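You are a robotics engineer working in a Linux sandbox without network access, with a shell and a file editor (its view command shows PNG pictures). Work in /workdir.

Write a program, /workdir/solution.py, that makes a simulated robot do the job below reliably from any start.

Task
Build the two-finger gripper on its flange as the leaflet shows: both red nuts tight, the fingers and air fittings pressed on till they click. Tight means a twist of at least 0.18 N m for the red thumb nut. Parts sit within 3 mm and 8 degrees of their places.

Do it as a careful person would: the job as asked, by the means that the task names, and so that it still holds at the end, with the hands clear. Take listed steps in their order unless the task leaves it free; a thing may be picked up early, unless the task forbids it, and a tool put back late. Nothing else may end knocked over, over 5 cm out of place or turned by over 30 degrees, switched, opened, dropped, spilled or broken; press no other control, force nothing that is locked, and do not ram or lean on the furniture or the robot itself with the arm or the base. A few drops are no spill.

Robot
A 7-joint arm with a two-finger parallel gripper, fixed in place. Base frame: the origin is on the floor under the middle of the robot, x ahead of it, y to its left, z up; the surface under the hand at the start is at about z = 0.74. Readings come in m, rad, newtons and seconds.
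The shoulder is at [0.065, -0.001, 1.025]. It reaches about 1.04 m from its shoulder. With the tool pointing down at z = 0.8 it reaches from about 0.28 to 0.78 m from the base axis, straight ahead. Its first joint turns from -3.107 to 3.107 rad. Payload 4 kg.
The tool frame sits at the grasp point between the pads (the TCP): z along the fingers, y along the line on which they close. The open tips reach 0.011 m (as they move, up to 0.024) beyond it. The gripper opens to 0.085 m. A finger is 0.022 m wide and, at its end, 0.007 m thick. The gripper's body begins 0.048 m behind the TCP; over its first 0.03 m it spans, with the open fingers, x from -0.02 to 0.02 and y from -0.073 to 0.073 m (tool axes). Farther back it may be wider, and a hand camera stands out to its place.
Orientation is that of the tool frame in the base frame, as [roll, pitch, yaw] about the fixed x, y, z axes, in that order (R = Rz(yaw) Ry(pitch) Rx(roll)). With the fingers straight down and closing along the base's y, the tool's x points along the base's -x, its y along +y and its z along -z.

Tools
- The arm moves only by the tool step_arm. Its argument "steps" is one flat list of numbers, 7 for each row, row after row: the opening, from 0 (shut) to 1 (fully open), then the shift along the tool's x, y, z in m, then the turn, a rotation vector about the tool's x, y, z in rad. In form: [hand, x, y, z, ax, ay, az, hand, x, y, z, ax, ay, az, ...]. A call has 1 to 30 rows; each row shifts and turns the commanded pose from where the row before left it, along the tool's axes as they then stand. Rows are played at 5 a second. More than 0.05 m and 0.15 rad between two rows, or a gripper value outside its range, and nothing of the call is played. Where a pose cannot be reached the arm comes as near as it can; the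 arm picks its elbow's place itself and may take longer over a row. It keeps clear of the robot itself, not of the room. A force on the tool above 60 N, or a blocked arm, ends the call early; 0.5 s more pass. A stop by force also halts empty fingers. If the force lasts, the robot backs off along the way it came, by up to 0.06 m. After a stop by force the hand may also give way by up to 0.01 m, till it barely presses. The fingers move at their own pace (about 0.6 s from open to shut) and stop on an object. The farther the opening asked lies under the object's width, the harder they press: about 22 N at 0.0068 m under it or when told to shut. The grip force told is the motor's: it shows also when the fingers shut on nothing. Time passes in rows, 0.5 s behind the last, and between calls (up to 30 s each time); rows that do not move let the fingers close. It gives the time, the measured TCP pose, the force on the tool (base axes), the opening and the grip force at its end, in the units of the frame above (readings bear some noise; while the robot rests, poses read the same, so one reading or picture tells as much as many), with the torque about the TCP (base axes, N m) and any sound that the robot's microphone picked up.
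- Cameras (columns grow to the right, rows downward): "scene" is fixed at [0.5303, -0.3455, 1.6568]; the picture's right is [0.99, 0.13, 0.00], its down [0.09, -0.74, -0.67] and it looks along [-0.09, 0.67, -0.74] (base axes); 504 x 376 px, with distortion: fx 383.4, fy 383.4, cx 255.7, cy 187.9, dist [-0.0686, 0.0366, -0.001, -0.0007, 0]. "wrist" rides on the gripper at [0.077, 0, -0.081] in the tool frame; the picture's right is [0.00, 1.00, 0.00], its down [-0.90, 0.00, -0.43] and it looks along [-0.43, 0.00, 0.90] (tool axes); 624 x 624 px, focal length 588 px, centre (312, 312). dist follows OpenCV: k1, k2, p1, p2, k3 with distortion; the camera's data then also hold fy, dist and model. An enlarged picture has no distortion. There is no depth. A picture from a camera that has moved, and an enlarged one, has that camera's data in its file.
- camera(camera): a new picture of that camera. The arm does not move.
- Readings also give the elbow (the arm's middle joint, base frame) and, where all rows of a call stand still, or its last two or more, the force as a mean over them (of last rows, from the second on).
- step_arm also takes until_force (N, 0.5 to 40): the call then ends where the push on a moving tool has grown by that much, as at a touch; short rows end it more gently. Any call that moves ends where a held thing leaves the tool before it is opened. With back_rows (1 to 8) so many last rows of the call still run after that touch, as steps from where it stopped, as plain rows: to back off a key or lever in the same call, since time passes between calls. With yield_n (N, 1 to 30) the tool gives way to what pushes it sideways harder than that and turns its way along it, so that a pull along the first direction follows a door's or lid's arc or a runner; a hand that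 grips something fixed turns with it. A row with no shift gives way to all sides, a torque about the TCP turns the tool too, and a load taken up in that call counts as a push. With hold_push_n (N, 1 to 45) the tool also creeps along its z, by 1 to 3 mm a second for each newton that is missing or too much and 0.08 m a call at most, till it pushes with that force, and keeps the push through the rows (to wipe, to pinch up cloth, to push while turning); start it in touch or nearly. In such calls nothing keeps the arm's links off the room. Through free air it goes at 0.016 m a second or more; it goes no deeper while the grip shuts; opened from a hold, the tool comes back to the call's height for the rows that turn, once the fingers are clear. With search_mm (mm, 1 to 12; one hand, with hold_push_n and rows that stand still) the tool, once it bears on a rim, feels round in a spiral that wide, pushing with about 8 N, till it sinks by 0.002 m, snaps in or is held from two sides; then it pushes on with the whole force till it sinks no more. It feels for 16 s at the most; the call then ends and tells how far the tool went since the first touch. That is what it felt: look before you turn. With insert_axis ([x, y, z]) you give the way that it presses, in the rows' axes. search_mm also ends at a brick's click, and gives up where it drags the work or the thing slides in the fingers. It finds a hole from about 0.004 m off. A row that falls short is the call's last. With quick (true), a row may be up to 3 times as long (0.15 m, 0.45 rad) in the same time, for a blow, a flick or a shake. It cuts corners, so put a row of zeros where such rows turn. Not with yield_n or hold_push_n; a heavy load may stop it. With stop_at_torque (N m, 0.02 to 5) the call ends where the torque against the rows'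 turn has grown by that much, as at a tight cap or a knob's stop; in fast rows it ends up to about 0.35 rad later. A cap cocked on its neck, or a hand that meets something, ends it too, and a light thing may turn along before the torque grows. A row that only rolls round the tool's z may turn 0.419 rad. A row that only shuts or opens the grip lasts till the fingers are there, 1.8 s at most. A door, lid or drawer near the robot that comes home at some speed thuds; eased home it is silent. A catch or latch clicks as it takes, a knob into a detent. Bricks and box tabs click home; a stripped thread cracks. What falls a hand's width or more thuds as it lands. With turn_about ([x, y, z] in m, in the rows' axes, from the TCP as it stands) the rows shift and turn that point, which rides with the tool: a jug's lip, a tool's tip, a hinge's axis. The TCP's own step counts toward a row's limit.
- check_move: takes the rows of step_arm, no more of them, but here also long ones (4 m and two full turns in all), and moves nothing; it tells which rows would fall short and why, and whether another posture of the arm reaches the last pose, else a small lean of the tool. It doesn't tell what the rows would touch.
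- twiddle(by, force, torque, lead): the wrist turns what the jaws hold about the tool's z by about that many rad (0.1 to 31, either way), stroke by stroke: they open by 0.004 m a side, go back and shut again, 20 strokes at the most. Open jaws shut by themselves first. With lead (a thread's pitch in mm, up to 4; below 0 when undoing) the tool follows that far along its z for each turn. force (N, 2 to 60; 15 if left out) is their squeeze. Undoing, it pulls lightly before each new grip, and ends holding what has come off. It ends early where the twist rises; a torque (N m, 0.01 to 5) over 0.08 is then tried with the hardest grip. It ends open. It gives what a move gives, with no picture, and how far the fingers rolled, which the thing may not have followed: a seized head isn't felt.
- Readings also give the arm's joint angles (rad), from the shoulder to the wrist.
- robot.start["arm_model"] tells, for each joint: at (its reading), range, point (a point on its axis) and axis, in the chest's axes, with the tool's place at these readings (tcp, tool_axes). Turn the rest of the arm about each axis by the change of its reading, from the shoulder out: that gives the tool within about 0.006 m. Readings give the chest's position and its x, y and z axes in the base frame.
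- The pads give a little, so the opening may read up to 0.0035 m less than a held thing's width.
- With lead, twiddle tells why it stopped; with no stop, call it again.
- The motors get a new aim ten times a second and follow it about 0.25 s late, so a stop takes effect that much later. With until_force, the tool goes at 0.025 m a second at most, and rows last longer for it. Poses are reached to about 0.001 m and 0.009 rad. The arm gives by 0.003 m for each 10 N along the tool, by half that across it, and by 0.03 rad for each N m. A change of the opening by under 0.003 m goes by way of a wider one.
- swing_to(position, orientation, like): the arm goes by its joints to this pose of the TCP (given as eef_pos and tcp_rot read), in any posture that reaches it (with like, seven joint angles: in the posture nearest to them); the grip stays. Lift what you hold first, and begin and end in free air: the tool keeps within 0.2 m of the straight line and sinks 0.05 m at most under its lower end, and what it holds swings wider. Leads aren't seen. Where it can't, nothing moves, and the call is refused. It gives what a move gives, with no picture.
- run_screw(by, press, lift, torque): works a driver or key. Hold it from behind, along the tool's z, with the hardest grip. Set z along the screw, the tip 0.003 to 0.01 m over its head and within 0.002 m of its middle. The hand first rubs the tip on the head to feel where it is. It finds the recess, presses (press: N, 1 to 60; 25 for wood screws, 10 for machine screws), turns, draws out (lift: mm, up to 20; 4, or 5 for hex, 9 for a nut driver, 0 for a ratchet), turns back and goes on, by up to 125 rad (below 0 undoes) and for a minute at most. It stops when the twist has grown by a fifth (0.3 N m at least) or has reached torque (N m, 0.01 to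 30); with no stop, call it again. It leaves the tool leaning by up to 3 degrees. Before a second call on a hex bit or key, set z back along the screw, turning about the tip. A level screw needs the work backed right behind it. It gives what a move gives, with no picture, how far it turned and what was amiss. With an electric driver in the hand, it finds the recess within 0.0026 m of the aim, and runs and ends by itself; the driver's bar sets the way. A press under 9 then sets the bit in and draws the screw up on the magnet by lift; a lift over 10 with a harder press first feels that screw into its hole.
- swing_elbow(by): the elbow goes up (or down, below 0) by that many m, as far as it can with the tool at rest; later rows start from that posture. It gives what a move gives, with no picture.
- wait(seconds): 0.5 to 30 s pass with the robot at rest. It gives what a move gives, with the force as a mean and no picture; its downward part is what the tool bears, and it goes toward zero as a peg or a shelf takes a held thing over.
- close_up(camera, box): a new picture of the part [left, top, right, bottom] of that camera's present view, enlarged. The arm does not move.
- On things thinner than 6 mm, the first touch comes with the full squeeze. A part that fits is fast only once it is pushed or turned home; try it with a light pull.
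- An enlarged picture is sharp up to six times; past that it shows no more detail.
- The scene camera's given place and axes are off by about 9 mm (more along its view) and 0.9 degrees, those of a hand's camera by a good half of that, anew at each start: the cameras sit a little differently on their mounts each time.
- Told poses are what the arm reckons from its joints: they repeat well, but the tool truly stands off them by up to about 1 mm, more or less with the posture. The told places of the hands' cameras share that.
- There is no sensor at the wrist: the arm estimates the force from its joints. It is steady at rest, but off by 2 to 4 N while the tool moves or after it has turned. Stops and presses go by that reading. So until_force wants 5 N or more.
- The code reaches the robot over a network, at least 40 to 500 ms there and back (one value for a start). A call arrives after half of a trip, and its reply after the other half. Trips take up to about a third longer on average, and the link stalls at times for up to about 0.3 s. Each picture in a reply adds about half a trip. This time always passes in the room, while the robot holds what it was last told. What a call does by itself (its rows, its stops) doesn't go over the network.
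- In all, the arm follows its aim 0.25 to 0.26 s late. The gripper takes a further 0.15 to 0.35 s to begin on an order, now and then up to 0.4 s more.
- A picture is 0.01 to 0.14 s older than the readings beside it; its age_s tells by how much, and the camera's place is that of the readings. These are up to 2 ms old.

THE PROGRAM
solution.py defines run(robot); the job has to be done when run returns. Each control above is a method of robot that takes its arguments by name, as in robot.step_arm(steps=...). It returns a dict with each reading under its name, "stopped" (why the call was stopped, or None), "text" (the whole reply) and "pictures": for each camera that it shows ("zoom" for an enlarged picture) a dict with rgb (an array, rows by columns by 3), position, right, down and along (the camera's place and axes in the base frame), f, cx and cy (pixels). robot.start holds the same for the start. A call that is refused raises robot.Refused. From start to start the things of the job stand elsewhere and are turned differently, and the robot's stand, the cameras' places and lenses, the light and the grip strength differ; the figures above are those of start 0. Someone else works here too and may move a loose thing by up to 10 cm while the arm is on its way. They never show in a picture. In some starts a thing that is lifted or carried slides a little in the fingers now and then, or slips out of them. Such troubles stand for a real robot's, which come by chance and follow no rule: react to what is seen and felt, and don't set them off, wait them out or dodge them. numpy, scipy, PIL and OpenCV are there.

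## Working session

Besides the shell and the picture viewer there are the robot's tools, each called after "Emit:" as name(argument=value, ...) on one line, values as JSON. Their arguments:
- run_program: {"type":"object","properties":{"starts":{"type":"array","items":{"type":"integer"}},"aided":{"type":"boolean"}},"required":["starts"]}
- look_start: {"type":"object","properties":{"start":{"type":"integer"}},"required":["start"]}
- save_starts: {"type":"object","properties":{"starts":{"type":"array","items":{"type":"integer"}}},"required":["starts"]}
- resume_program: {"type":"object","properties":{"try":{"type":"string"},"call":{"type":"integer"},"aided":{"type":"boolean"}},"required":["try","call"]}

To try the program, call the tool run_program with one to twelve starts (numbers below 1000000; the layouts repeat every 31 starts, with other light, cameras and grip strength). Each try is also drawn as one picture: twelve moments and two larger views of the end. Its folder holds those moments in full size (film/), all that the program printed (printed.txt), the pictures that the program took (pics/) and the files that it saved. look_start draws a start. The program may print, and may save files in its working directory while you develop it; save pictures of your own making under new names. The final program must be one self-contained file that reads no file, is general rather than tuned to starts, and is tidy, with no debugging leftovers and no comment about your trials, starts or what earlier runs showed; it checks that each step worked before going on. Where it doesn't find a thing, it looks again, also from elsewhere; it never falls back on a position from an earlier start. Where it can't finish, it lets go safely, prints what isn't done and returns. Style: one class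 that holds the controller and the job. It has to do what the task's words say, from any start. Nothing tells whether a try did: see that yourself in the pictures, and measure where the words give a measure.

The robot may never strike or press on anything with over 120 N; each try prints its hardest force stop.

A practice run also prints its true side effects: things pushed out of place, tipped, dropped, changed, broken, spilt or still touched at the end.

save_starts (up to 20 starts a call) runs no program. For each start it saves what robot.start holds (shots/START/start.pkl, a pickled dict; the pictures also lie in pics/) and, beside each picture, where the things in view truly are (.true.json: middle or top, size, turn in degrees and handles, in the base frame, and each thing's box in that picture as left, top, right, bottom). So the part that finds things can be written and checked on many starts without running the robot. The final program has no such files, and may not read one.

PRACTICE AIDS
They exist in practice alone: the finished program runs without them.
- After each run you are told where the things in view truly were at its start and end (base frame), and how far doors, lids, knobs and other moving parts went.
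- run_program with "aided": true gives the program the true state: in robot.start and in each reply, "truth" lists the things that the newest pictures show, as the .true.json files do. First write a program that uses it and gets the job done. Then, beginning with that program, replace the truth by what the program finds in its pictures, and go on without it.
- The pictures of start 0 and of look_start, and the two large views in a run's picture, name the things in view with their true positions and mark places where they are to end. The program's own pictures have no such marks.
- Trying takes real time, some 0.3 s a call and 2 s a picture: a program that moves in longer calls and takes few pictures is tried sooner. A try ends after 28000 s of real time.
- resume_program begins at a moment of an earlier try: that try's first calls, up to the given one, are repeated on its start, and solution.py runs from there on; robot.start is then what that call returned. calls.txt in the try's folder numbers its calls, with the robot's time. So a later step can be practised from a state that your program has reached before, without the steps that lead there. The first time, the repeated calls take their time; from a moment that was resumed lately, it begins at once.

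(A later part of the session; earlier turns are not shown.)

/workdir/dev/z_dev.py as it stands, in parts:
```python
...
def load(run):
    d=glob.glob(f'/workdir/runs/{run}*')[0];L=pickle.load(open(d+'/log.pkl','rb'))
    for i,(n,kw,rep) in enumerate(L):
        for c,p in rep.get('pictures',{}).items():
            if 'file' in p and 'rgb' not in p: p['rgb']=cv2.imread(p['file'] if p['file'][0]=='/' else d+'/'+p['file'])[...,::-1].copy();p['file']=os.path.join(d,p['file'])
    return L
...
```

```bash
cd /workdir/dev; cat d2_find.py
```

```text
# ---------------------------------------------------------- finding things

HUES = {"red": (-20, 11), "orange": (11, 29), "brass": (29, 62), "green": (85, 175), "blue": (195, 245)}
ROUND = 15  # the period, in degrees, that is given to a round part
CELL = 2.0
CHART_CORNER = np.array([-540.0, -320.0])


def brush(size):
    return cv2.getStructuringElement(cv2.MORPH_ELLIPSE, (int(size) | 1, int(size) | 1))


def morph(mask, how, size):
    return cv2.morphologyEx(mask.astype("u1"), how, brush(size)) > 0


def shades(view):
    """Masks of each colour, with the table as white, of what has sharp edges (busy) and of the fingers."""
    if "shades" not in view.cache:
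        image, soft = blurred(view, 1.2), blurred(view, 3.0)
        pixels = image[::4, ::4].reshape(-1, 3)
        white = np.median(pixels[pixels.min(1) > 0.7 * np.percentile(pixels.min(1), 90)], 0)
        hue, saturation, value = cv2.split(cv2.cvtColor(image / white, cv2.COLOR_RGB2HSV))
        hue, vivid = (hue + 60) % 360 - 60, (saturation > 0.22) & (value > 0.3)
        masks = {name: vivid & (low <= hue) & (hue < high) for name, (low, high) in HUES.items()}
        masks.update(black=~vivid & (value < 0.38), steel=~vivid & (value > 0.33), grey=~vivid & (value < 0.7))
        masks["sharp"] = np.abs(image - soft).max(2) > 2.5 + 0.012 * soft.max(2)
        masks["busy"] = morph(morph(masks["sharp"], cv2.MORPH_DILATE, 3), cv2.MORPH_CLOSE, 27)
        coarse = np.stack(np.meshgrid(np.arange(0, hue.shape[1], 4), np.arange(0, hue.shape[0], 4)), -1)
        hit = np.zeros(coarse.shape[:2], bool)
        for body, at in view.fingers:
            hit |= cast(body, at, view.camera[:3, 3], rays_of(view, coarse).reshape(-1, 3))[1].reshape(hit.shape) != ""
        masks["fingers"] = cv2.resize(morph(hit, cv2.MORPH_DILATE, 7).astype("u1"), hue.shape[::-1]) > 0
        view.cache["shades"] = masks
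    return view.cache["shades"]


def lookup(mask, pixels):
    column, row = np.moveaxis(np.clip(pixels + 0.5, 0, np.array(mask.shape[::-1]) - 1).astype(int), -1, 0)
    return mask[row, column]


def shows(view, points):
    pixels = project(view, points)
    return within(view, pixels) & ~lookup(shades(view)["fingers"], pixels)


def spot_flange(view):
    """Where a dark oblong of the flange's size lies on light ground: how clearly, and its rough pose."""
    x, y = np.mgrid[-400:1000:4.0, -900:900:4.0]
    pixels = project(view, np.stack([x, y, np.full_like(x, TABLE + 16)], -1))
    grey, shown = sample(view.rgb, pixels).mean(2), within(view, pixels)
    light = np.where(shown, np.clip(4 * grey / np.percentile(grey[shown], 85) - 2, 0, 1), 0.5).astype("f4")
    u, v = np.mgrid[-35:36, -35:36] * 4.0
    found = []
    for yaw in np.arange(0, 180, 4) * DEG:
        outside = np.maximum(np.abs(u * np.cos(yaw) + v * np.sin(yaw)) - 100, np.abs(v * np.cos(yaw) - u * np.sin(yaw)) - 56)
        inner, ring = outside < -4, (outside > 10) & (outside < 30)
        contrast = cv2.filter2D(light, -1, ring / ring.sum() - inner / inner.sum())
        found.append((contrast.max(), x.flat[contrast.argmax()], y.flat[contrast.argmax()], yaw))
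    contrast, x, y, yaw = max(found)
    faces_robot = np.sin(azimuth((x, y)) - yaw) > 0
    return contrast, pose(x, y, TABLE + 16, yaw if faces_robot else yaw - np.pi) @ pose(y=10)


def chart(views, base):
    """A map of the table round the flange: for each cell, the share of the views with each shade there."""
    x, y = np.mgrid[CHART_CORNER[0]:640:CELL, CHART_CORNER[1]:380:CELL]
    cells = apply(base, np.stack([x, y, np.full_like(x, TABLE + 10 - base[2, 3])], -1))
    seen, sums = np.zeros(x.shape), {}
    for view in views:
        pixels, shown, masks = project(view, cells), shows(view, cells), dict(shades(view))
        masks["steel"] = morph(masks["steel"], cv2.MORPH_ERODE, 13) & masks["busy"]
        seen += shown
        for name, mask in masks.items():
            sums[name] = sums.get(name, 0) + (shown & lookup(mask, pixels))
    shares = {name: (total / np.maximum(seen, 1)).astype("f4") for name, total in sums.items()}
    light = morph((seen > 0) & (shares["grey"] < 0.5), cv2.MORPH_OPEN, 10 / CELL)
    labels = ndimage.label(light)[0]
    rim = cv2.convexHull(cv2.findNonZero((labels == np.bincount(labels[light], minlength=1).argmax()).astype("u1")))
    top = (cv2.fillConvexPoly(np.zeros(x.shape, "u1"), rim, 1) > 0) & (seen > 0)
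    return Record(cells=cells, top=top, base=base, behind=y > 0, shares={name: shares[name] * top for name in shares})


def footprints(table, things, margin):
    """The cells of the chart that lie within margin of the things."""
    mask = np.zeros(table.top.shape, "u1")
    for model, place in things:
        corners = (apply(inverse(table.base) @ place, model.hull)[:, :2] - CHART_CORNER) / CELL
        cv2.fillConvexPoly(mask, cv2.convexHull(np.round(corners[:, ::-1]).astype("i4")), 1)
    return morph(mask, cv2.MORPH_DILATE, 2 * margin / CELL)


def taken(table, known):
    """The cells where something other than bare table or a known thing shows."""
    return ((table.shares["busy"] > 0.4) | (table.shares["black"] > 0.5)) & ~footprints(table, known, 12)


def bulky(table, known):
    """The cells of unknown things that are bigger than any part."""
    return morph(morph(taken(table, known), cv2.MORPH_CLOSE, 14 / CELL), cv2.MORPH_OPEN, 50 / CELL)


def furniture(table, known):
    """Points on the bulky things behind the work: the leaflet, which leans back, and the valves."""
    big = morph(bulky(table, known) & table.behind, cv2.MORPH_OPEN, 40 / CELL)
    labels, count = ndimage.label(big | cv2.morphologyEx(big.astype("u1"), cv2.MORPH_CLOSE, np.ones((45, 1))) & table.top)
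    points = [np.zeros((0, 3))]
    for label in range(1, count + 1):
        rows, columns = np.nonzero(labels == label)
        if np.ptp(rows) * CELL > 300:
            x = np.unique(rows)[20:-20]
            foot = np.polyfit(x, [columns[rows == r].min() for r in x], 1)
            x, z = (a.ravel() for a in np.mgrid[rows.min():rows.max():4, 0:270:8.0])
            corner = np.c_[x, np.polyval(foot, x) + z * np.tan(30 * DEG) / CELL] * CELL + CHART_CORNER
            points.append(apply(table.base, np.c_[corner, z + TABLE - table.base[2, 3]]))
        else:
            points += [table.cells[rows[::8], columns[::8]] + z * UP for z in range(0, 120, 20)]
    return np.vstack(points)


def colour_match(model, place, view, others=()):
    """How well the view has the model's colours inside its outline, and has them not just outside."""
    corners, eye = project(view, apply(place, model.hull)), view.camera[:3, 3]
    low, high = corners.min(0), corners.max(0)
    pixels = np.stack(np.meshgrid(*np.linspace(low - (high - low) / 6, high + (high - low) / 6, 36).T), -1)
    rays = rays_of(view, pixels).reshape(-1, 3)
    distance, colour = (a.reshape(36, 36) for a in cast(model, place, eye, rays))
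    usable = within(view, pixels) & ~lookup(shades(view)["fingers"], pixels)
    for body, at in others:
        usable &= cast(body, at, eye, rays)[0].reshape(36, 36) >= np.minimum(distance, 1e6) - 1
    inside = ndimage.binary_erosion(colour != "") & usable
    outside = ~ndimage.binary_dilation(colour != "", iterations=2) & usable
    right, spilt = np.zeros((2, 36, 36), bool)
    for name in set(colour[inside]):
        there = lookup(shades(view)[name], pixels)
        right |= there & (colour == name)
        spilt |= there & (name != "steel")
    return (right & inside).sum() / max(inside.sum(), 1) * (1 - (spilt & outside).sum() / max(outside.sum(), 1))


def lying(model, down):
    """The pose in which a model touches z = 0 with one of its directions down and its middle over the origin."""
    turned = frame(Rotation.align_vectors([-UP], [down])[0].as_matrix())
    return pose(*-apply(turned, model.middle)[:2], -apply(turned, model.hull)[:, 2].min()) @ turned


def distinct(downs, period):
    """The directions, less those that are near an earlier one once the part's symmetry is allowed for."""
    kept = np.zeros((0, 3))
    for down in downs:
        if all((kept @ apply(pose(yaw=yaw * DEG), down) < 0.95).all() for yaw in range(0, 360, period)):
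            kept = np.vstack([kept, down])
    return kept


def resting_poses(model, period):
    """The ways in which a part can come to lie on level ground. The first is upright."""
    flipped = turned_about(pose(), model.middle, (np.pi, 0, 0))
    reversible = (colour_at(model, model.inner) == colour_at(model, apply(flipped, model.inner))).mean() > 0.95
    weight, faces = model.inner.mean(0), ConvexHull(model.hull).equations
    heights = -faces[:, :3] @ weight - faces[:, 3]
    feet = weight + heights[:, None] * faces[:, :3]
    steady = ((feet @ faces[:, :3].T + faces[:, 3]).max(1) < 0.02) & (heights < 2.5 * heights.min())
    steady &= faces[:, 2] < (0.9 if reversible else 2)
    downs = [-UP, *faces[steady, :3][np.argsort(heights[steady])]]
    if period == ROUND:
        downs = [np.array([np.hypot(x, y), 0, z]) for x, y, z in downs]
    return [lying(model, down) for down in distinct(downs, period)]


def all_round(spot, rest, period, step):
    """A resting pose on the spot, at every turn that makes a difference."""
    return [pose(*spot, yaw * DEG) @ rest for yaw in range(0, period if abs(rest[2, 2]) > 0.99 else 360, step)]


def on_table(model, place):
    return raised(place, TABLE - apply(place, model.hull)[:, 2].min())


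def best_of(results):
    return max(results, key=lambda result: result.score)


def overlap(model, place, others):
    """The share of a thing's material that would lie within the table or the others."""
    points = apply(place, model.inner[:150])
    sunk = points[:, 2] < TABLE - 1
    for body, at in others:
        if np.linalg.norm(apply(at, body.middle) - points.mean(0)) < body.radius + model.radius:
            sunk |= colour_at(body, apply(inverse(at), points)) != ""
    return sunk.mean()


def recognise(model, places, views, reach, others=(), propped=False):
    """The best fit, by edges and colours, of a thing that lies within reach of one of the poses.

    The height and tilt of a propped thing are not known; else they are those of the poses.
    """
    middle, corners = apply(places[0], model.middle), apply(places[0], model.hull)
    views = sorted((view for view in views if shows(view, middle)), key=lambda view: np.linalg.norm(
        project(view, middle) - view.centre) - 600 * shows(view, corners).mean())[:3]
    spread = (4, 4, 5, 12 * DEG, 12 * DEG, 8 * DEG) if propped else (4, 4, 0.05, 0.05 * DEG, 0.05 * DEG, 6 * DEG)
    found = [Record(place=places[0], score=0.0)]
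    grain, keep = max(1, model.radius / 30), max(3, min(12, len(places) // 40))
    for place in search(model, places, views[0], reach, grain, others, keep=keep) if views else []:
        result = fit(model, place, views, others, max(2 + 2 * propped, model.radius / 12), spread, most=150)
        result.score *= np.mean([colour_match(model, result.place, view, others) for view in views])
        result.score *= max(shows(view, apply(result.place, model.hull)).mean() for view in views) ** 0.5
        result.score *= min(1, result.count / 40) * np.clip(1.2 - 2 * overlap(model, result.place, others), 0, 1)
        found.append(result)
    return best_of(found)


def likely_spots(table, colours, radius, known, most):
    """The points of the chart where a patch of the colours and about the radius lies, alone or against a bulky thing."""
    share = sum(table.shares[name] for name in colours) * ~footprints(table, known, 5)
    size, big, spots = radius / 3 / CELL, bulky(table, known) & (radius < 50), []
    for patches in share, share * ~big:
        heat = cv2.GaussianBlur(patches, (0, 0), size) - 0.9 * cv2.GaussianBlur(patches, (0, 0), 2.5 * size)
        peaks = (heat == ndimage.maximum_filter(heat, int(4 * size) | 1)) & (heat > 0.02)
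        peaks &= ~morph(big, cv2.MORPH_ERODE, 14 / CELL)
        spots += [spot for spot in table.cells[peaks][np.argsort(-heat[peaks])][:most]
                  if all(np.linalg.norm(spot - other) > 5 for other in spots)]
    return spots


def odd_spots(table, views, known, radius):
    """The points on or beside the known things, best first, where the views have edges that these do not explain."""
    grid = table.cells + np.arange(0, 41, 8)[:, None, None, None] * UP
    total, count = np.zeros((2, *grid.shape[:3]))
    for view in views:
        explained = np.zeros(view.rgb.shape[:2], bool)
        for model, place in known:
            edges = apply(place, seen_edges(model, place, view, most=1500)[0])
            explained[tuple(np.round(project(view, edges)).astype(int).T[::-1])] = True
        odd = shades(view)["sharp"] & ~morph(explained, cv2.MORPH_DILATE, 9)
        scale = view.f / (view.camera[2, 3] - TABLE)
        density = cv2.GaussianBlur(odd.astype("f4"), (0, 0), scale * min(radius, 20) / 2)
        shown = shows(view, grid)
        total += shown * np.sqrt(lookup(density, project(view, grid)))
        count += shown
    heat = total / (count + 0.3) * (footprints(table, known, 20) & table.top)
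    peaks = (heat == ndimage.maximum_filter(heat, (11, 15, 15))) & (heat > 0)
    return grid[peaks][np.argsort(-heat[peaks])]
```

```bash
cd /workdir/dev; cat a_head.py c_models.py; cat z_dev.py; cat z_drop1.py; cat ld.py
```

```text
"""Builds the two-finger gripper on its flange, in the order of the leaflet.

Every thing is a small solid model whose edges are fitted to pictures of the
wrist camera. Lengths are in mm, angles in rad, poses are 4 x 4 matrices.
"""
from contextlib import suppress
from itertools import product, takewhile
from types import SimpleNamespace as Record

import cv2
import numpy as np
from scipy import ndimage
from scipy.spatial import ConvexHull
from scipy.spatial.transform import Rotation

DEG = np.pi / 180
UP = np.array([0.0, 0.0, 1.0])
TABLE = 740.0


# ------------------------------------------------------------------ poses

def pose(x=0.0, y=0.0, z=0.0, yaw=0.0):
    c, s = np.cos(yaw), np.sin(yaw)
    return np.array([[c, -s, 0, x], [s, c, 0, y], [0, 0, 1, z], [0, 0, 0, 1.0]])


def frame(axes, origin=(0, 0, 0)):
    out = np.eye(4)
    out[:3, :3], out[:3, 3] = axes, origin
    return out


def turn(vector):
    return frame(Rotation.from_rotvec(vector).as_matrix())


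def turn_between(a, b):
    """The rotation vector that takes pose a to pose b, in the axes both are given in."""
    return Rotation.from_matrix(b[:3, :3] @ a[:3, :3].T).as_rotvec()


def inverse(a):
    return frame(a[:3, :3].T, -a[:3, :3].T @ a[:3, 3])


def apply(a, points):
    return np.asarray(points, float) @ a[:3, :3].T + a[:3, 3]


def yaw_of(a):
    return np.arctan2(a[1, 0], a[0, 0])


def wrap(angle, period=2 * np.pi):
    return (angle + period / 2) % period - period / 2


def unit(v):
    return v / np.maximum(np.linalg.norm(v, axis=-1, keepdims=True), 1e-9)


def raised(place, by):
    return pose(z=by) @ place


def blend(a, b, share):
    return frame(turn(share * turn_between(a, b))[:3, :3] @ a[:3, :3], a[:3, 3] + share * (b[:3, 3] - a[:3, 3]))


def turned_about(place, point, vector):
    return pose(*point) @ turn(vector) @ pose(*-np.asarray(point)) @ place


def azimuth(point):
    return np.arctan2(point[1], point[0])




# ------------------------------------------------------ the things and the hand

HALF_TURN = pose(yaw=np.pi)
DOWN = frame(np.diag([-1.0, 1.0, -1.0]))
SHOULDER = np.array([60.0, 0.0, 1025.0])


def twice(pieces):
    """The pieces and their copies half a turn round."""
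    return pieces + [(apply(HALF_TURN, low), apply(HALF_TURN, high), colour) for low, high, colour in pieces]


def shapes():
    """The pieces of each thing. It stands on z = 0, but the flange has its top face there."""
    flange = prism(plate(-99.65, 99.65, -65.8, 45.6), -16, -1, "grey")
    flange += twice(prism(disc(6, 68), -1, 18.3, "black") + prism(disc(6, 68), 18.3, 34, "steel", head=1))
    for x, y in (-90, -56), (90, -56), (-90, 36), (90, 36):
        flange += prism(disc(9, x, y), -1, 0.3, "black")
    block = prism(plate(-100, 100, -22, 22), 0, 13.3, "brass")
    for x, bore in zip(range(-80, 81, 40), (12.7, 8.6, 8.6, 10.7, 10.7)):
        block += prism(disc(bore, x), 3, 13.3)
    housing = (prism(plate(-80, 80, -29, 29, 6), 0, 17.6, "steel") + prism(plate(-48, 48, -56, -20, 5), 0, 17.6, "steel")
               + twice(prism(disc(10.45, 42), 5.6, 17.6) + prism(disc(6.65, 68), 0, 17.6)
                       + prism(plate(-34.5, 46.5, 9.85, 23.45), 5.9, 17.6))
               + prism(disc(8.55, 34, -43), 6, 17.6) + prism(disc(8.55, -34, -43), 6, 17.6)
               + prism(disc(12.7, 0, -43), 5.6, 17.6) + prism(disc(29.3), 5.9, 17.6)
               + prism(disc(7), 3, 16.9, "steel", head=1.3))
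    tooth = np.array([(9, -1.38), (11.17, -1.56), (13.55, -0.53), (13.55, 0.53), (11.17, 1.56), (9, 1.38)])
    pinion = prism(disc(18.9), 0, 11.24, "brass")
    for k in range(12):
        pinion += prism(tooth, 0, 11.24, "brass", at=pose(yaw=k * 30 * DEG))
    tooth = np.array([(-0.71, -8.2), (0.71, -8.2), (2.5, -4.22), (-2.5, -4.22)])
    rack = (prism(plate(-30, 30, -4.22, 4.22), 0, 11.2, "steel")
            + prism(plate(11, 29, -4, 4), 11.2, 20.5, "steel", head=0.8)
            + prism(plate(14, 26, -3, 3), 20.5, 29.5, "steel", head=1.2))
    for k in range(8):
        rack += prism(tooth, 0, 11.2, "steel", at=pose(0.29 + (k - 3.5) * 2 * np.pi))
    return {
        "flange": flange,
        "block": block,
        "housing": housing,
        "pinion": pinion + prism(disc(7.9), 0, 11.24),
        "rack": rack,
        "dowel": prism(disc(10), 0, 19.55, "black", foot=1.2, head=1.2),
        "cover": prism(plate(-80, 80, -29, 29, 6), 0, 7.5, "blue") + twice(
            prism(disc(10.67, 42), 0, 7.5) + prism(disc(6.75, 68), 0, 7.5) + prism(plate(6, 46, 14.1, 23.5), 0, 7.5)),
        "nut": prism(disc(11.9), 0, 4.8, "red") + prism(disc(25.45), 4.8, 14.8, "red") + prism(disc(6.7), 0, 14.8),
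        "finger": prism(plate(-9.94, 9.94, -8.2, 26.8, 2), 0, 10, "black") + prism(plate(-6.4, 6.4, 15.4, 22.2), 0, 10)
        + prism(plate(-7.92, 7.92, -7.92, 7.92, 0.8), 10, 37.3, "black")
        + prism(plate(-5, 5, -5, 5), 37.3, 49, "black", head=1.2),
        "tip": prism(plate(-10, 10, -10, 10, 2), 0, 17.9, "orange") + prism(plate(-5.4, 5.4, -5.4, 5.4), 0, 12),
        "fitting": prism(disc(7.9), 0, 7.9, "brass", foot=0.8) + prism(disc(16.06, sides=6), 7.9, 17, "brass")
        + prism(disc(12.5), 17, 25.2, "brass") + prism(disc(13.1), 25.2, 28.9, "blue") + prism(disc(4.4), 25.2, 28.9),
        "sensor": prism(disc(12), 0, 22, "steel", foot=1.5) + prism(disc(13), 22, 34, "green", head=1.5),
    }


def tip_reach(gap):
    """How far the fingertips stand out beyond the TCP at an opening."""
    return np.sqrt(57.5 ** 2 - (gap / 2 - 5.5) ** 2) - 33


def pads(gap):
    tip, upright = tip_reach(gap), turn([np.pi / 2, 0, 0])
    outline = np.vstack([plate(-11, 11, tip - 30, tip, 5)[:12], [(-11, tip - 37.5), (11, tip - 37.5)]])
    return twice(prism(outline, gap / 2, gap / 2 + 1.55, "black", at=upright)
                 + prism(outline, gap / 2 + 1.55, gap / 2 + 6.6, "grey", at=upright))


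def links(gap):
    tip = tip_reach(gap)
    return twice(prism(plate(-7, 7, gap / 2 + 6.5, gap / 2 + 14), tip - 38, tip - 6, "black")
                 + prism(plate(-19.5, 19.5, gap / 2 + 1, gap / 2 + 35), tip - 80, tip - 40, "black"))


def hand_boxes(gap):
    """Boxes (low and high corner, in the tool's axes) round the fingers, the palm, the wrist and the camera."""
    tip, side = tip_reach(gap), gap / 2
    finger = np.array([(-11, side, tip - 38, 11, side + 6.6, tip), (-7, side, tip - 10, 7, side + 10.3, tip - 5.7),
                       (-7, side, tip - 40, 7, side + 14, tip - 10), (-20, side, tip - 80, 20, side + 35, tip - 40)])
    return np.vstack([finger, finger[:, [0, 4, 2, 3, 1, 5]] * [1, -1, 1, 1, -1, 1], (-20, -70, -78, 20, 70, -48),
                      (-46, -65, -350, 46, 65, -78), (40, -32, -140, 105, 32, -62)])


def clearance(hand, boxes, points):
    """The least distance (up to 15) of the points from the boxes of the hand; below zero where they meet."""
    local, least = apply(inverse(hand), points), 15.0
    local = local[((local > boxes[:, :3].min(0) - 15) & (local < boxes[:, 3:].max(0) + 15)).all(1)]
    for box in boxes:
        outside = np.maximum(box[:3] - local, local - box[3:]).max(1)
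        least = min(least, outside.min(initial=least))
    return least


def lowest(hand, gap):
    """The heights of the lowest point of the pads and of the rest of the hand."""
    heights = hand[2, 3] + (hand_boxes(gap).reshape(-1, 2, 3) * hand[2, :3]).min(1).sum(1)
    return heights[[0, 4]].min(), heights[-3:].min()


def attitude(hand):
    """The hand's lean from straight down (a rotation vector) and its roll from 'camera outward'."""
    lean = unit(np.cross(-UP, hand[:3, 2])) * np.arccos(np.clip(-hand[2, 2], -1, 1))
    return lean, wrap(yaw_of(turn(-lean) @ hand @ DOWN) + np.pi - azimuth(hand[:3, 3]) - 20 * DEG) + 20 * DEG


def hand_at(position, lean=(0, 0, 0), roll=0.0):
    return pose(*position) @ turn(lean) @ pose(yaw=roll - np.pi + azimuth(position)) @ DOWN


def leaning_out(position, angle):
    return hand_at(position, angle * np.cross(unit(np.r_[position[:2], 0]), UP))


def wrist_of(hand):
    """Where the wrist is, as seen from the shoulder."""
    return apply(hand, (0, 0, -310)) - SHOULDER


def strain(hand):
    """Zero where the arm takes the pose with ease; it grows past the limits of its reach and its joints.

    The wrist always stays bent downwards, since it could flip over on its way through straight.
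    """
    wrist = wrist_of(hand)
    stretch, level, roll = np.linalg.norm(wrist), np.hypot(*wrist[:2]), attitude(hand)[1] / DEG
    slope = np.arctan2(level, wrist[2]) + np.arccos(np.clip((stretch ** 2 + 314 ** 2 - 421 ** 2) / (628 * stretch), -1, 1))
    bent = inverse(pose(yaw=azimuth(wrist)) @ turn((0, slope, 0))) @ hand
    twist = wrap(np.arctan2(bent[2, 1], bent[2, 0]) - roll * DEG) / DEG + roll
    return max(0, stretch - 726, 260 - level, azimuth(wrist) / DEG - 105, max(roll, twist) - 175, -135 - min(roll, twist),
               np.arccos(bent[2, 2]) / DEG - 105, 8 - np.arcsin(bent[0, 2]) / DEG)


def path_between(start, goal, stride):
    """Poses on the straight line to the goal, a row apart, rolling the way that the wrist allows."""
    (lean0, roll0), (lean1, roll1) = attitude(start), attitude(goal)
    if np.linalg.norm(turn_between(start, goal)) < 0.5:
        roll1 = roll0 + wrap(roll1 - roll0)
    shift = goal[:3, 3] - start[:3, 3]
    count = max(1, int(np.ceil(np.linalg.norm(shift) / stride - 1e-6)), int(abs(roll1 - roll0) / 0.15))
    while True:
        path = [hand_at(start[:3, 3] + t * shift, lean0 + t * (lean1 - lean0), roll0 + t * (roll1 - roll0))
                for t in np.linspace(0, 1, count + 1)]
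        if all(np.linalg.norm(turn_between(a, b)) < 0.14 for a, b in zip(path, path[1:])):
            return path[1:]
        count += 1


import pickle, time
TRUE = {'parts block':('block',(0,0),0),'gripper housing':('housing',(0,-13.5),0),'brass pinion':('pinion',(0,0),0),'gripper cover':('cover',(0,0),0),'toothed rack':('rack',(0,-2),0),'dowel pin':('dowel',(0,0),0),'finger tip':('tip',(0,0),0),'jaw sensor':('sensor',(0,0),0),'snap-on finger':('finger',(0,9.5),0),'red thumb nut':('nut',(0,0),0),'air fitting':('fitting',(0,0),30)}
def true_part(t):
    n,c,a=TRUE[t['name']]
    return Record(name=n,place=pose(t['centre'][0]*1000,t['centre'][1]*1000,740,t['yaw']*DEG)@pose(-c[0],-c[1],0,a*DEG))
import glob,os
def load(run):
    d=glob.glob(f'/workdir/runs/{run}*')[0];L=pickle.load(open(d+'/log.pkl','rb'))
    for i,(n,kw,rep) in enumerate(L):
        for c,p in rep.get('pictures',{}).items():
            if 'file' in p and 'rgb' not in p: p['rgb']=cv2.imread(p['file'] if p['file'][0]=='/' else d+'/'+p['file'])[...,::-1].copy();p['file']=os.path.join(d,p['file'])
    return L
class Tap:
    def __init__(s,robot,resume=None):
        s.r=robot;s.Refused=robot.Refused if robot else KeyError;s.n=0
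        s.old=load(resume[0])[:resume[1]+1] if resume else []
        s.start=s.old[0][2] if resume else robot.start
        s.log=[('start',{},s.start)]
    def __getattr__(s,name):
        def call(**kw):
            if s.n+1<len(s.old):
                if name=='step_arm' and s.old[s.n+1][0]!=name: return [r for _,_,r in s.old[:s.n+1] if 'eef_pos' in r][-1]
                while name!='step_arm' and s.old[s.n+1][0]=='step_arm' and s.n+2<len(s.old): s.n+=1;s.log.append(s.old[s.n])
            s.n+=1
            if s.n<len(s.old):
                assert s.old[s.n][0]==name,(s.n,name,s.old[s.n][0])
                rep=s.old[s.n][2]
                if isinstance(rep.get('refused'),str): s.log.append(s.old[s.n]);raise s.Refused(rep['refused'])
            else:
                try: rep=getattr(s.r,name)(**kw)
                except s.Refused as e:
                    s.log.append((name,kw,{'refused':str(e)}));raise
                for c,p in rep.get('pictures',{}).items():
                    p['file']=f'p{s.n:03d}.png';cv2.imwrite(p['file'],np.ascontiguousarray(np.asarray(p['rgb'])[...,::-1]))
            s.log.append((name,kw,{k:({c:{a:b for a,b in p.items() if a!='rgb'} for c,p in v.items()} if k=='pictures' else v) for k,v in rep.items()}))
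            return rep
        return call
def draw(view,items,gamma=0.7):
    im=(255*(view.rgb/255)**gamma).astype('u1').copy()
    for i,(m,T) in enumerate(items):
        p,_=seen_edges(m,T,view,[],most=600)
        for u in project(view,apply(T,p)):
            if 0<=u[0]<im.shape[1]-1 and 0<=u[1]<im.shape[0]-1: cv2.circle(im,(int(u[0]*16),int(u[1]*16)),12,(255,0,255),-1,cv2.LINE_AA,4)
    return im

import traceback
def say(*a):
    with open('dev.txt','a') as f: print(*a,file=f)
class Dev(Builder):
    def note(s,label,result,model,views,prior,axes=np.eye(3)):
        d=(apply(result.place,model.middle)-apply(prior,model.middle))@axes
        say(f'#{s.robot.n} {label}: score {result.score:.2f} n {getattr(result,"count",0)} d',np.round(d,2),np.round(turn_between(prior,result.place)@axes/DEG,1))
        if label!='base' and 'guess' not in label or result.score<0.6: cv2.imwrite(f'o{s.robot.n:03d}_{label.split("[")[0].replace(" ","_")}.jpg',draw(views[-1],[(model,result.place)])[...,::-1])
    def read(s,reply):
        super().read(reply)
        if reply.get('heard') or (reply.get('stopped') and 'as was asked' not in reply['stopped']):
            say(f'#{s.robot.n}   t {reply["t"]} heard {reply.get("heard")} stop {reply.get("stopped")} gap {s.width:.1f} at',np.round(s.hand[:3,3]),'F',reply['ft_force'])
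    def planned(s,part,plan):
        if not plan: return say(f'#{s.robot.n} PLAN {part.name} none',np.round(part.place[:3,3]))
        h=part.place@inverse(plan.hold.place);e=(s.base@plan.seat if plan.seat is not None else plan.place)@inverse(plan.hold.place)
        say(f'#{s.robot.n} PLAN {part.name} t {s.reply["t"]} at',np.round(part.place[:3,3]),f'up {part.place[2,2]:.2f} cost {plan.hold.cost:.1f}/{plan.cost:.1f} gap {plan.hold.gap} pt {plan.hold.point} lean {np.arccos(min(1,-h[2,2]))/DEG:.0f}/{np.arccos(min(1,-e[2,2]))/DEG:.0f} roll {attitude(h)[1]/DEG:.0f}/{attitude(e)[1]/DEG:.0f}','PARK' if plan.seat is None else '')
    def inserted(s,step,target,aside,height):
        say(f'#{s.robot.n} INSERT {step.name} aside {aside} height {height:.2f} clicked {s.fast} shift',np.round(target[:2,3]-step.seat[:2,3],2),'off',np.round((inverse(s.base@target)@s.hand@s.held.place)[:2,3],2),'F',s.reply['ft_force'])
        if not isinstance(aside,str) and height>PARTS[step.name].drop+2 and not (step.name=='nut' and height<7.7): print(f'miss {step.name} {height:.1f}',end='; ')
    def seen(s,name,r): s.scores=getattr(s,'scores',[])+[round(float(r.score),2)]
    def survey(s,round_=0):
        s.scores=[];t=time.process_time();super().survey(round_)
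        say(f'#{s.robot.n} SURVEY',round_,f'cpu {time.process_time()-t:.0f}',' '.join(f'{p.name}({p.place[0,3]:.0f},{p.place[1,3]:.0f}'+(f' up{p.place[2,2]:.1f}' if p.place[2,2]<0.99 else '')+(f' PROPPED z{p.place[2,3]:.0f}' if p.propped else '')+f'){sc}' for p,sc in zip(s.loose,s.scores+[''])))
    def find_propped(s,step,views,round_):
        pickle.dump((s.robot.n,{k:v for k,v in vars(s).items() if k not in ('robot','models','rests','table','free')}),open(f'prop{s.robot.n}.pkl','wb'))
        super().find_propped(step,views,round_)
    def calibrate(s,view):
        ok=super().calibrate(view);say('CAL',ok,np.round(s.camera[:3,3],2));return ok
    def pick(s,part,hold):
        super().pick(part,hold);say(f'#{s.robot.n} picked gap {s.width:.1f} force {s.reply["finger_force"]}')
    def recover(s):
        say(f'#{s.robot.n} RECOVER');super().recover()
    def do(s,number):
        st={k:v for k,v in vars(s).items() if k not in ('robot','models','rests','table')}
        pickle.dump((s.robot.n,st),open(f'state{len(s.built):02d}.pkl','wb'))
        if not os.path.exists('table.pkl'): pickle.dump(s.table,open('table.pkl','wb'))
        try: super().do(number)
        except RuntimeError:
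            if not SKIP: raise
            say('GIVE UP',number);print('GIVE UP',number);raise
    def insert(s,step,seat):
        k=len(s.built);rng=s.__dict__.setdefault('rng',np.random.default_rng(int(s.base[0,3]*1000)));done=s.__dict__.setdefault('dropped',set())
        if k not in done and DROPS:
            done.add(k);mode=DROPS(k,rng)
            if mode=='table':
                s.move(raised(s.aim,50));s.move(s.aim@turn([rng.uniform(-15,15)*DEG,rng.uniform(10,50)*DEG*(1 if (s.aim@turn([0,.3,0]))[2,0]>(s.aim@turn([0,-.3,0]))[2,0] else -1),0]))
            if mode=='carry':
                goal=s.hand_for(seat,max(step.entry+12,60-seat[2,3],(110-seat[2,3])*(k>9)));s.move(raised(s.aim,max(45,goal[2,3]-s.aim[2,3])));s.spare_elbow(goal)
                path=path_between(s.aim,raised(goal,s.aim[2,3]-goal[2,3]),30);cut=int(rng.integers(1,len(path)+1));rows=[]
                for i,(a,c) in enumerate(zip([s.aim]+path,path)):
                    d=inverse(a)@c;rows+=[(s.width+12)/85*(i>=cut-1),*d[:3,3]/1000,*turn_between(np.eye(4),d)]
                s.gap=s.width+12;s.held=None;s.read(s.robot.step_arm(steps=[float(v) for v in rows[:210]]));s.aim=s.hand
            if mode=='assembly':
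                s.travel(s.hand_for(pose(rng.uniform(-40,40),rng.uniform(-40,30))@seat,max(step.entry+12,45-seat[2,3],(95-seat[2,3])*(k>9))))
            if mode:
                say(f'#{s.robot.n} FORCED DROP',step.name,mode,np.round(s.hand[:3,3]));s.held=None;s.grip(s.width+12);s.robot.wait(seconds=2);raise RuntimeError('forced drop '+mode)
        return super().insert(step,seat)
RESUME=None;DROPS=None;SKIP=False
def run(robot):
    np.set_printoptions(suppress=True,linewidth=200,legacy='1.25')
    robot=Tap(robot)
    if RESUME: robot.start=pickle.load(open('/workdir/shots/0/start.pkl','rb'))
    b=Dev(robot)
    try:
        if RESUME:
            d=glob.glob(f'/workdir/runs/{RESUME[0]}*')[0]
            n,st=pickle.load(open(f'{d}/state{RESUME[1]:02d}.pkl','rb'));vars(b).update(st);b.table=pickle.load(open(f'{d}/table.pkl','rb'));robot.n=n
            for k in range(RESUME[1],RESUME[2]): b.do(k)
        else: b.run()
    except Exception: traceback.print_exc()
    finally:
        pickle.dump(robot.log,open('log.pkl','wb'));print('END t',b.reply['t'],'calls',robot.n,'built',len(b.built))
def DROPS(k,rng):
    if k==0: DROPS.ph=int(rng.integers(0,2))
    return 'table' if k in ((1,2,4,7,9,11,13,15) if DROPS.ph else (3,5,8,10,12,14,15)) else None
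import numpy as np,json,glob,pickle,os,sys
for f in ('a_head','b_solid','c_models','d_vision','d2_find','e_job','z_dev'): exec(open(f'/workdir/dev/{f}.py').read())
np.set_printoptions(suppress=True,linewidth=200,precision=2)
def sheet(ims,cols=3,out='/tmp/m.png',size=None):
    if size: ims=[cv2.resize(i,(size,size),interpolation=cv2.INTER_AREA) for i in ims]
    ims=list(ims)+[np.zeros_like(ims[0])]*(-len(ims)%cols)
    cv2.imwrite(out,np.vstack([np.hstack(ims[i:i+cols]) for i in range(0,len(ims),cols)])[...,::-1])
def load_old(run):
    d=glob.glob(f'/workdir/runs/{run}*')[0];L=pickle.load(open(d+'/log.pkl','rb'))
    fs=sorted(glob.glob(f'{d}/pics/*.png'),key=lambda f:int(os.path.basename(f).split('_')[0]))
    ps=[p for n,kw,rep in L[1:] for c,p in rep.get('pictures',{}).items()]
    for p,f in zip(ps[::-1],fs[::-1]): p['rgb']=cv2.imread(f)[...,::-1].copy()
    return L
def hand_of(l): return frame(Rotation.from_euler('xyz',l['tcp_rot']).as_matrix(),np.array(l['eef_pos'])*1000)
def last_reading(L,i):
    while 'eef_pos' not in L[i][2]: i-=1
    return L[i][2]
def aims(L):
    a=hand_of(L[0][2]);out=[a]
    for n,kw,rep in L[1:]:
        if n=='step_arm':
            for r in np.reshape(kw['steps'],(-1,7)): a=a@pose(*r[1:4]*1000)@turn(r[4:])
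            if rep['stopped']: a=hand_of(rep)
        out.append(a)
    return out
class Replay:
    class Refused(Exception): pass
    def __init__(s,L,n=0): s.L=L;s.n=n;s.start=L[0][2]
    def __getattr__(s,name):
        def call(**kw):
            s.n+=1
            assert s.L[s.n][0]==name,(s.n,s.L[s.n][0],name)
            return s.L[s.n][2]
        return call
def survey_of(run):
    L=load(run);dev=L[0][2]['dev'];V=[]
    for i,(n,kw,rep) in enumerate(L):
        if n=='camera': V.append(view_of(rep['pictures']['wrist'],hand_of(last_reading(L,i))@dev['camera']))
    s=int(run.split('start')[1])%31
    T=[true_part(t) for t in json.load(open(f'/workdir/shots/{s}/pics/000_scene.true.json'))['things']]
    return V,dev,T
def builder_at(run,k):
    L=load(run);d=glob.glob(f'/workdir/runs/{run}*')[0]
    class R:
        start=L[0][2];n=0
    b=Dev(R);n,st=pickle.load(open(f'{d}/state{k:02d}.pkl','rb'));vars(b).update(st)
    if os.path.exists(f'{d}/table.pkl'): b.table=pickle.load(open(f'{d}/table.pkl','rb'))
    return b,L
def view_at(b,L,i):
    r=last_reading(L,i);h=hand_of(r);w=r['finger_gap']*1000;pic=L[i][2]['pictures']
    v=view_of(pic.get('wrist') or pic['zoom'],h@b.camera);v.fingers=[(solid(pads(w)+links(w),spacing=30),h)];return v
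def survey_views(b,L,end,count=10):
    I=[i for i in range(end+1) if L[i][0]=='camera'][-count:]
    return [view_at(b,L,i) for i in I]
```

```bash
cd /workdir/dev; sed -n 522,540p e_job.py; cat d_vision.py; cat t18.py; cat lg.sh; ls ../runs | tail -30; cat ../shots/9/pics/000_scene.true.json | python -c "
import json,sys
d=json.load(sys.stdin)
for t in d['things']: print(t['name'],t.get('centre'),t.get('size'),t.get('yaw'))"
```

```text
        if self.feel(goal, stride=4, force=10) and self.hand[2, 3] > goal[2, 3] + 2:
            raise RuntimeError("the fingers met something on their way down")
        self.grip(0)
        if abs(self.width - hold.width) > 2.5:
            raise RuntimeError("the fingers did not close on it")
        shift = apply(inverse(self.hand) @ part.place, hold.point) - apply(hold.place, hold.point)
        hold.place = pose(shift[0], 0, shift[2]) @ hold.place
        self.held = hold
        self.loose = [other for other in self.loose if other is not part]
        self.move(raised(self.aim, 20), stride=10)

    def release(self, room):
        """Opens the fingers by so many mm and withdraws them upwards."""
        width, self.held = self.held.width, None
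        self.grip(width + room)
        self.move(raised(self.aim, 20), self.clear_above(self.aim), stride=10)

    def measure(self):
        """Looks how the held part sits in the fingers, where it may have slid. The view, or None if unclear."""
# ---------------------------------------------------------------- pictures

FIXED = 3e-5  # the spread of a coordinate that a fit may not change


def told_camera(picture):
    axes = Rotation.from_matrix(np.c_[picture["right"], picture["down"], picture["along"]]).as_matrix()
    return frame(axes, np.array(picture["position"]) * 1000)


def view_of(picture, camera):
    return Record(rgb=np.asarray(picture["rgb"], "f4"), f=picture["f"], camera=camera, cache={}, fingers=[],
                  centre=np.array([picture["cx"], picture["cy"]]) - 0.5)


def project(view, points):
    local = apply(inverse(view.camera), points)
    return view.f * local[..., :2] / np.maximum(local[..., 2:], 1.0) + view.centre


def rays_of(view, pixels):
    flat = (np.asarray(pixels, float) - view.centre) / view.f
    return unit(np.concatenate([flat, np.ones_like(flat[..., :1])], -1) @ view.camera[:3, :3].T)


def on_plane(view, pixels, z):
    rays, eye = rays_of(view, pixels), view.camera[:3, 3]
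    return eye + rays * (z - eye[2]) / np.minimum(rays[..., 2:], -0.05)


def within(view, pixels, margin=0):
    return ((pixels >= margin) & (pixels <= np.array(view.rgb.shape[1::-1]) - 1 - margin)).all(-1)


def blurred(view, sigma):
    if sigma not in view.cache:
        view.cache[sigma] = cv2.GaussianBlur(view.rgb, (0, 0), sigma)
    return view.cache[sigma]


def sample(image, pixels):
    pixels = pixels.astype("f4")
    return cv2.remap(image, pixels[..., 0], pixels[..., 1], cv2.INTER_LINEAR, borderMode=cv2.BORDER_REPLICATE)


def seen_edges(model, place, view, others=(), most=500, tolerance=0.25):
    """Edge points and directions of a model (in its own axes) that the view shows."""
    eye = view.camera[:3, 3]
    sight = model.round.points - apply(inverse(place), eye)
    rim = (sight * model.round.face_a).sum(1) * (sight * model.round.face_b).sum(1) < 0
    points = np.vstack([model.sharp.points, model.round.points[rim]])
    along = np.vstack([model.sharp.along, model.round.along[rim]])
    world = apply(place, points)
    rays = unit(world - eye)
    slanted = np.linalg.norm(np.cross(along @ place[:3, :3].T, rays), axis=1) > 0.25
    keep = np.flatnonzero(within(view, project(view, world), 3) & slanted)
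    keep = keep[np.unique(np.linspace(0, len(keep) - 1, min(len(keep), 2 * most)).astype(int))]
    for body, at in [(model, place), *view.fingers, *others]:
        free = cast(body, at, eye, rays[keep])[0] > np.linalg.norm(world[keep] - eye, axis=1) - tolerance
        keep = keep[free]
    return points[keep], along[keep]


def edge_normals(view, world, along):
    pixels = project(view, world)
    return pixels, unit(project(view, world + 0.1 * along) - pixels)[:, ::-1] * [1, -1]


def edge_peaks(view, pixels, normals, step, reach=9):
    """Offsets (px) and strengths (0 to 1) of the sharp steps of colour across each edge point."""
    offsets = np.arange(-reach - 2, reach + 3) * step
    line = pixels[:, None] + offsets[:, None] * normals[:, None]
    image, tangent = blurred(view, 0.7 * step), normals[:, None, ::-1] * [1, -1]
    profile = sum(sample(image, line + k * step * tangent) for k in (-1.5, 0, 1.5)) / 3
    change = np.linalg.norm(profile[:, 2:] - profile[:, :-2], axis=2)
    left, top, right = change[:, :-2], change[:, 1:-1], change[:, 2:]
    peak = (top > left) & (top >= right) & within(view, line[:, 2:-2], 1)
    bend = np.maximum(2 * top - left - right, 1e-6)
    sharp = np.maximum(np.minimum(top, 3 * bend) - 3.5 / np.sqrt(step), 0)
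    strength = peak * sharp / (sharp + 3 + 0.08 * profile[:, 2:-2].mean(2))
    return offsets[2:-2] + np.where(peak, 0.5 * step * (right - left) / bend, 0), strength


def nearest_peak(offsets, strength, predicted, width):
    miss = offsets - predicted[:, None]
    weight = strength * np.exp(-0.5 * (miss / width) ** 2)
    rows, best = np.arange(len(miss)), weight.argmax(1)
    return miss[rows, best], weight[rows, best]


def fit(model, place, views, others=(), slack=2.0, spread=(5, 5, 1, 0.2 * DEG, 0.2 * DEG, 10 * DEG),
        axes=np.eye(3), prior=None, most=500):
    """Fits the model's edges to the views, from a pose that is up to slack mm off.

    spread holds the deviations (three shifts, three turns, in axes) from the prior pose to expect.
    The result has the pose, the share of the edges that were found (score), their count and the
    uncertainty that is left.
    """
    prior = place if prior is None else prior
    stiffness = 1 / np.square(spread)
    scales = [v.f / np.linalg.norm(apply(place, model.middle) - v.camera[:3, 3]) for v in views]
    stages = int(np.clip(np.ceil(np.log2(slack * max(scales) / 4)), 0, 4))
    result = Record(place=place, score=0.0, count=0, doubt=np.array(spread, float))
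    for stage in [*range(stages, -1, -1), 0]:
        data = []
        for view, scale in zip(views, scales):
            step = 2.0 ** max(0, round(stage + np.log2(scale / max(scales))))
            points, along = seen_edges(model, place, view, others, most)
            if len(points):
                pixels, normals = edge_normals(view, apply(place, points), along @ place[:3, :3].T)
                data.append((view, step, points, pixels, normals, *edge_peaks(view, pixels, normals, step)))
        if not data:
            return result
        for width in (1.5, 1.0, 0.8) if result.count and not stage else (4, 3, 2.2, 1.6, 1.2, 1.0):
            middle = apply(place, model.middle)
            normal = np.diag(stiffness)
            pull = -stiffness * np.r_[(middle - apply(prior, model.middle)) @ axes, turn_between(prior, place) @ axes]
            found = []
            for view, step, points, pixels, normals, offsets, strength in data:
                world = apply(place, points)
                now = project(view, world)
                predicted = ((now - pixels) * normals).sum(1)
                miss, weight = nearest_peak(offsets, strength, predicted, width * step)
                found.append(np.minimum(1, 3 * nearest_peak(offsets, strength, predicted, 1.2 * step)[1]))
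                depth = (world - view.camera[:3, 3]) @ view.camera[:3, 2]
                shift = np.c_[view.f * normals, -((now - view.centre) * normals).sum(1)] / depth[:, None]
                shift = shift @ view.camera[:3, :3].T
                rows = np.c_[shift @ axes, np.cross(world - middle, shift) @ axes]
                weight = weight * min(1, 40 / len(points)) / (0.6 * width * step) ** 2
                normal = normal + rows.T @ (weight[:, None] * rows)
                pull = pull + rows.T @ (weight * miss)
            change = np.linalg.solve(normal, pull)
            place = pose(*axes @ change[:3]) @ turned_about(place, middle, axes @ change[3:])
        found = np.concatenate(found)
        result = Record(place=place, score=found.mean(), count=len(found), doubt=np.sqrt(np.diag(np.linalg.inv(normal))))
    return result


def edge_maps(view, step):
    """For eight directions, how much of a sharp edge there is near each pixel of a view shrunk by step."""
    if ("maps", step) not in view.cache:
        small = cv2.resize(view.rgb, None, fx=1 / step, fy=1 / step, interpolation=cv2.INTER_AREA)
        fine, wide = cv2.GaussianBlur(small, (0, 0), 0.8), cv2.GaussianBlur(small, (0, 0), 2.5)
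        detail = fine - 0.8 * wide
        dx, dy = cv2.Sobel(detail, -1, 1, 0) / 4, cv2.Sobel(detail, -1, 0, 1) / 4
        xx, xy, yy = (dx * dx).sum(2), (dx * dy).sum(2), (dy * dy).sum(2)
        angle = np.arctan2(2 * xy, xx - yy) / 2
        sharp = np.sqrt(xx + yy)
        crest = sharp > 0.6 * cv2.dilate(sharp, np.ones((5, 5)))
        sharp = np.maximum(sharp - 3 / np.sqrt(step), 0)
        strength = crest * sharp / (sharp + 2 + 0.04 * fine.mean(2))
        maps = [strength * np.cos(angle - k * np.pi / 8) ** 8 for k in range(8)]
        view.cache["maps", step] = np.array([0.3 * m + 0.7 * cv2.dilate(m, np.ones((3, 3))) for m in maps], "f4")
    return view.cache["maps", step]


def search(model, places, view, reach, grain=1.0, others=(), level=True, keep=3):
    """Tries each pose shifted by up to reach mm, in steps of about grain mm: the best few poses.

    A level shift keeps the height; otherwise it is across the line of sight.
    """
    eye = view.camera[:3, 3]
    scale = view.f / np.linalg.norm(apply(places[0], model.middle) - eye)
    step = int(np.clip(round(grain * scale), 1, 12))
    span = int(np.ceil(reach * scale / step))
    maps = np.pad(edge_maps(view, step), ((0, 0), (span, span), (span, span)))
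    windows = np.lib.stride_tricks.sliding_window_view(maps, (2 * span + 1, 2 * span + 1), (1, 2))
    found = []
    for place in places:
        points, along = seen_edges(model, place, view, others, most=120)
        if len(points) < 12:
            continue
        pixels, normals = edge_normals(view, apply(place, points), along @ place[:3, :3].T)
        u, v = np.minimum((pixels + 0.5) // step, np.array(windows.shape[2:0:-1]) - 1).astype(int).T
        direction = np.round(np.arctan2(normals[:, 1], normals[:, 0]) * 8 / np.pi).astype(int) % 8
        score = windows[direction, v, u].sum(0) / (len(points) + 8)
        shift = (np.array(np.unravel_index(score.argmax(), score.shape))[::-1] - span) * step
        middle = apply(place, model.middle)
        pixel = project(view, middle) + shift
        moved = on_plane(view, pixel, middle[2]) if level else eye + rays_of(view, pixel) * np.linalg.norm(middle - eye)
        found.append((score.max(), pose(*(moved - middle)) @ place))
    return [place for _, place in sorted(found, key=lambda f: -f[0])[:keep]]


exec(open('/workdir/dev/ld.py').read())
b,L=builder_at('023_start2',3);b.vain=[]
print([l[:60] for l in open('/workdir/runs/023_start2/dev.txt') if 'SURVEY' in l][:9])
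ends=[i for i in range(len(L)) if L[i][0]=='camera']
ims=[]
for end in 278,547:
    V=survey_views(b,L,end);t=chart(V,b.base);b.loose=[p for p in b.loose if p.name in('block','housing','cover')];known=b.things()
    sp=likely_spots(t,['steel'],b.models['rack'].radius,known,8);print(end,np.round(np.array(sp)[:,:2]).astype(int).tolist())
    true=np.array([421,617,740.]);k=np.linalg.norm(t.cells[...,:2]-true[:2],axis=2);ij=np.unravel_index(k.argmin(),k.shape)
    im=np.stack([t.shares['steel'],bulky(t,known)*0.5,t.shares['busy']*.6],-1);im=(im*255).astype('u1').copy();cv2.circle(im,(int(ij[1]),int(ij[0])),20,(255,255,255),1);ims.append(np.rot90(im))
    r=b.lying_at('rack',true,V,known,b.rests['rack']);print([round(x.score,2) for x in r])
    v=min(V,key=lambda v:np.linalg.norm(project(v,true)-312));ims.append(cv2.resize(draw(v,[(b.models['rack'],best_of(r).place)]),(590,590)))
cv2.imwrite('/tmp/m.png',np.hstack([np.vstack(ims[:2]),np.vstack(ims[2:])])[...,::-1])
#!/bin/bash
# lg.sh run from to [name filter for surveys]
awk -v a=$2 -v b=$3 '{n=substr($1,2)+0; if(n>=a&&n<=b) print}' /workdir/runs/$1/dev.txt | grep -v " base: " | python -c "
import sys,re
k='$4'
for l in sys.stdin:
    l=re.sub(' +',' ',l.strip()).replace('[ ','[').replace(' ]',']').replace('. ',' ').replace('.]',']')
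    if 'SURVEY' in l: l=' '.join(l.split()[:5])+' '+' '.join(re.findall(k+r'\([^)]*\)[0-9.]*',l))
    print(l[:170])"
015_start4
015_start5
015_start6
016_start3
017_start1
018_start0
018_start1
018_start2
018_start3
019_start3
020_start3
021_start3
022_start0
022_start15
022_start4
022_start6
023_start1
023_start2
023_start5
023_start7
024_start15
025_start15
026_start10
026_start11
026_start8
026_start9
027_start10
027_start11
027_start8
027_start9
gripper housing [0.379, 0.49, 0.749] [0.16, 0.085, 0.018] 53.0
brass pinion [0.663, 0.272, 0.746] [0.027, 0.027, 0.011] -162.0
gripper cover [0.718, 0.097, 0.744] [0.16, 0.058, 0.008] -106.0
toothed rack [0.267, 0.551, 0.755] [0.06, 0.013, 0.03] -112.0
dowel pin [0.171, 0.388, 0.75] [0.01, 0.01, 0.02] 53.0
finger tip [0.463, 0.196, 0.749] [0.02, 0.02, 0.018] 83.0
toothed rack [0.543, 0.412, 0.755] [0.06, 0.013, 0.03] -42.0
dowel pin [0.247, 0.498, 0.75] [0.01, 0.01, 0.02] -128.0
finger tip [0.555, 0.045, 0.749] [0.02, 0.02, 0.018] 172.0
jaw sensor [0.365, 0.327, 0.757] [0.013, 0.013, 0.034] -72.0
snap-on finger [0.394, 0.251, 0.764] [0.02, 0.035, 0.049] 80.0
red thumb nut [0.603, 0.253, 0.747] [0.026, 0.026, 0.015] -175.0
air fitting [0.364, 0.677, 0.754] [0.016, 0.014, 0.029] 130.0
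snap-on finger [0.477, 0.111, 0.764] [0.02, 0.035, 0.049] -17.0
red thumb nut [0.591, 0.348, 0.747] [0.026, 0.026, 0.015] 90.0
air fitting [0.389, 0.181, 0.754] [0.016, 0.014, 0.029] -111.0
```

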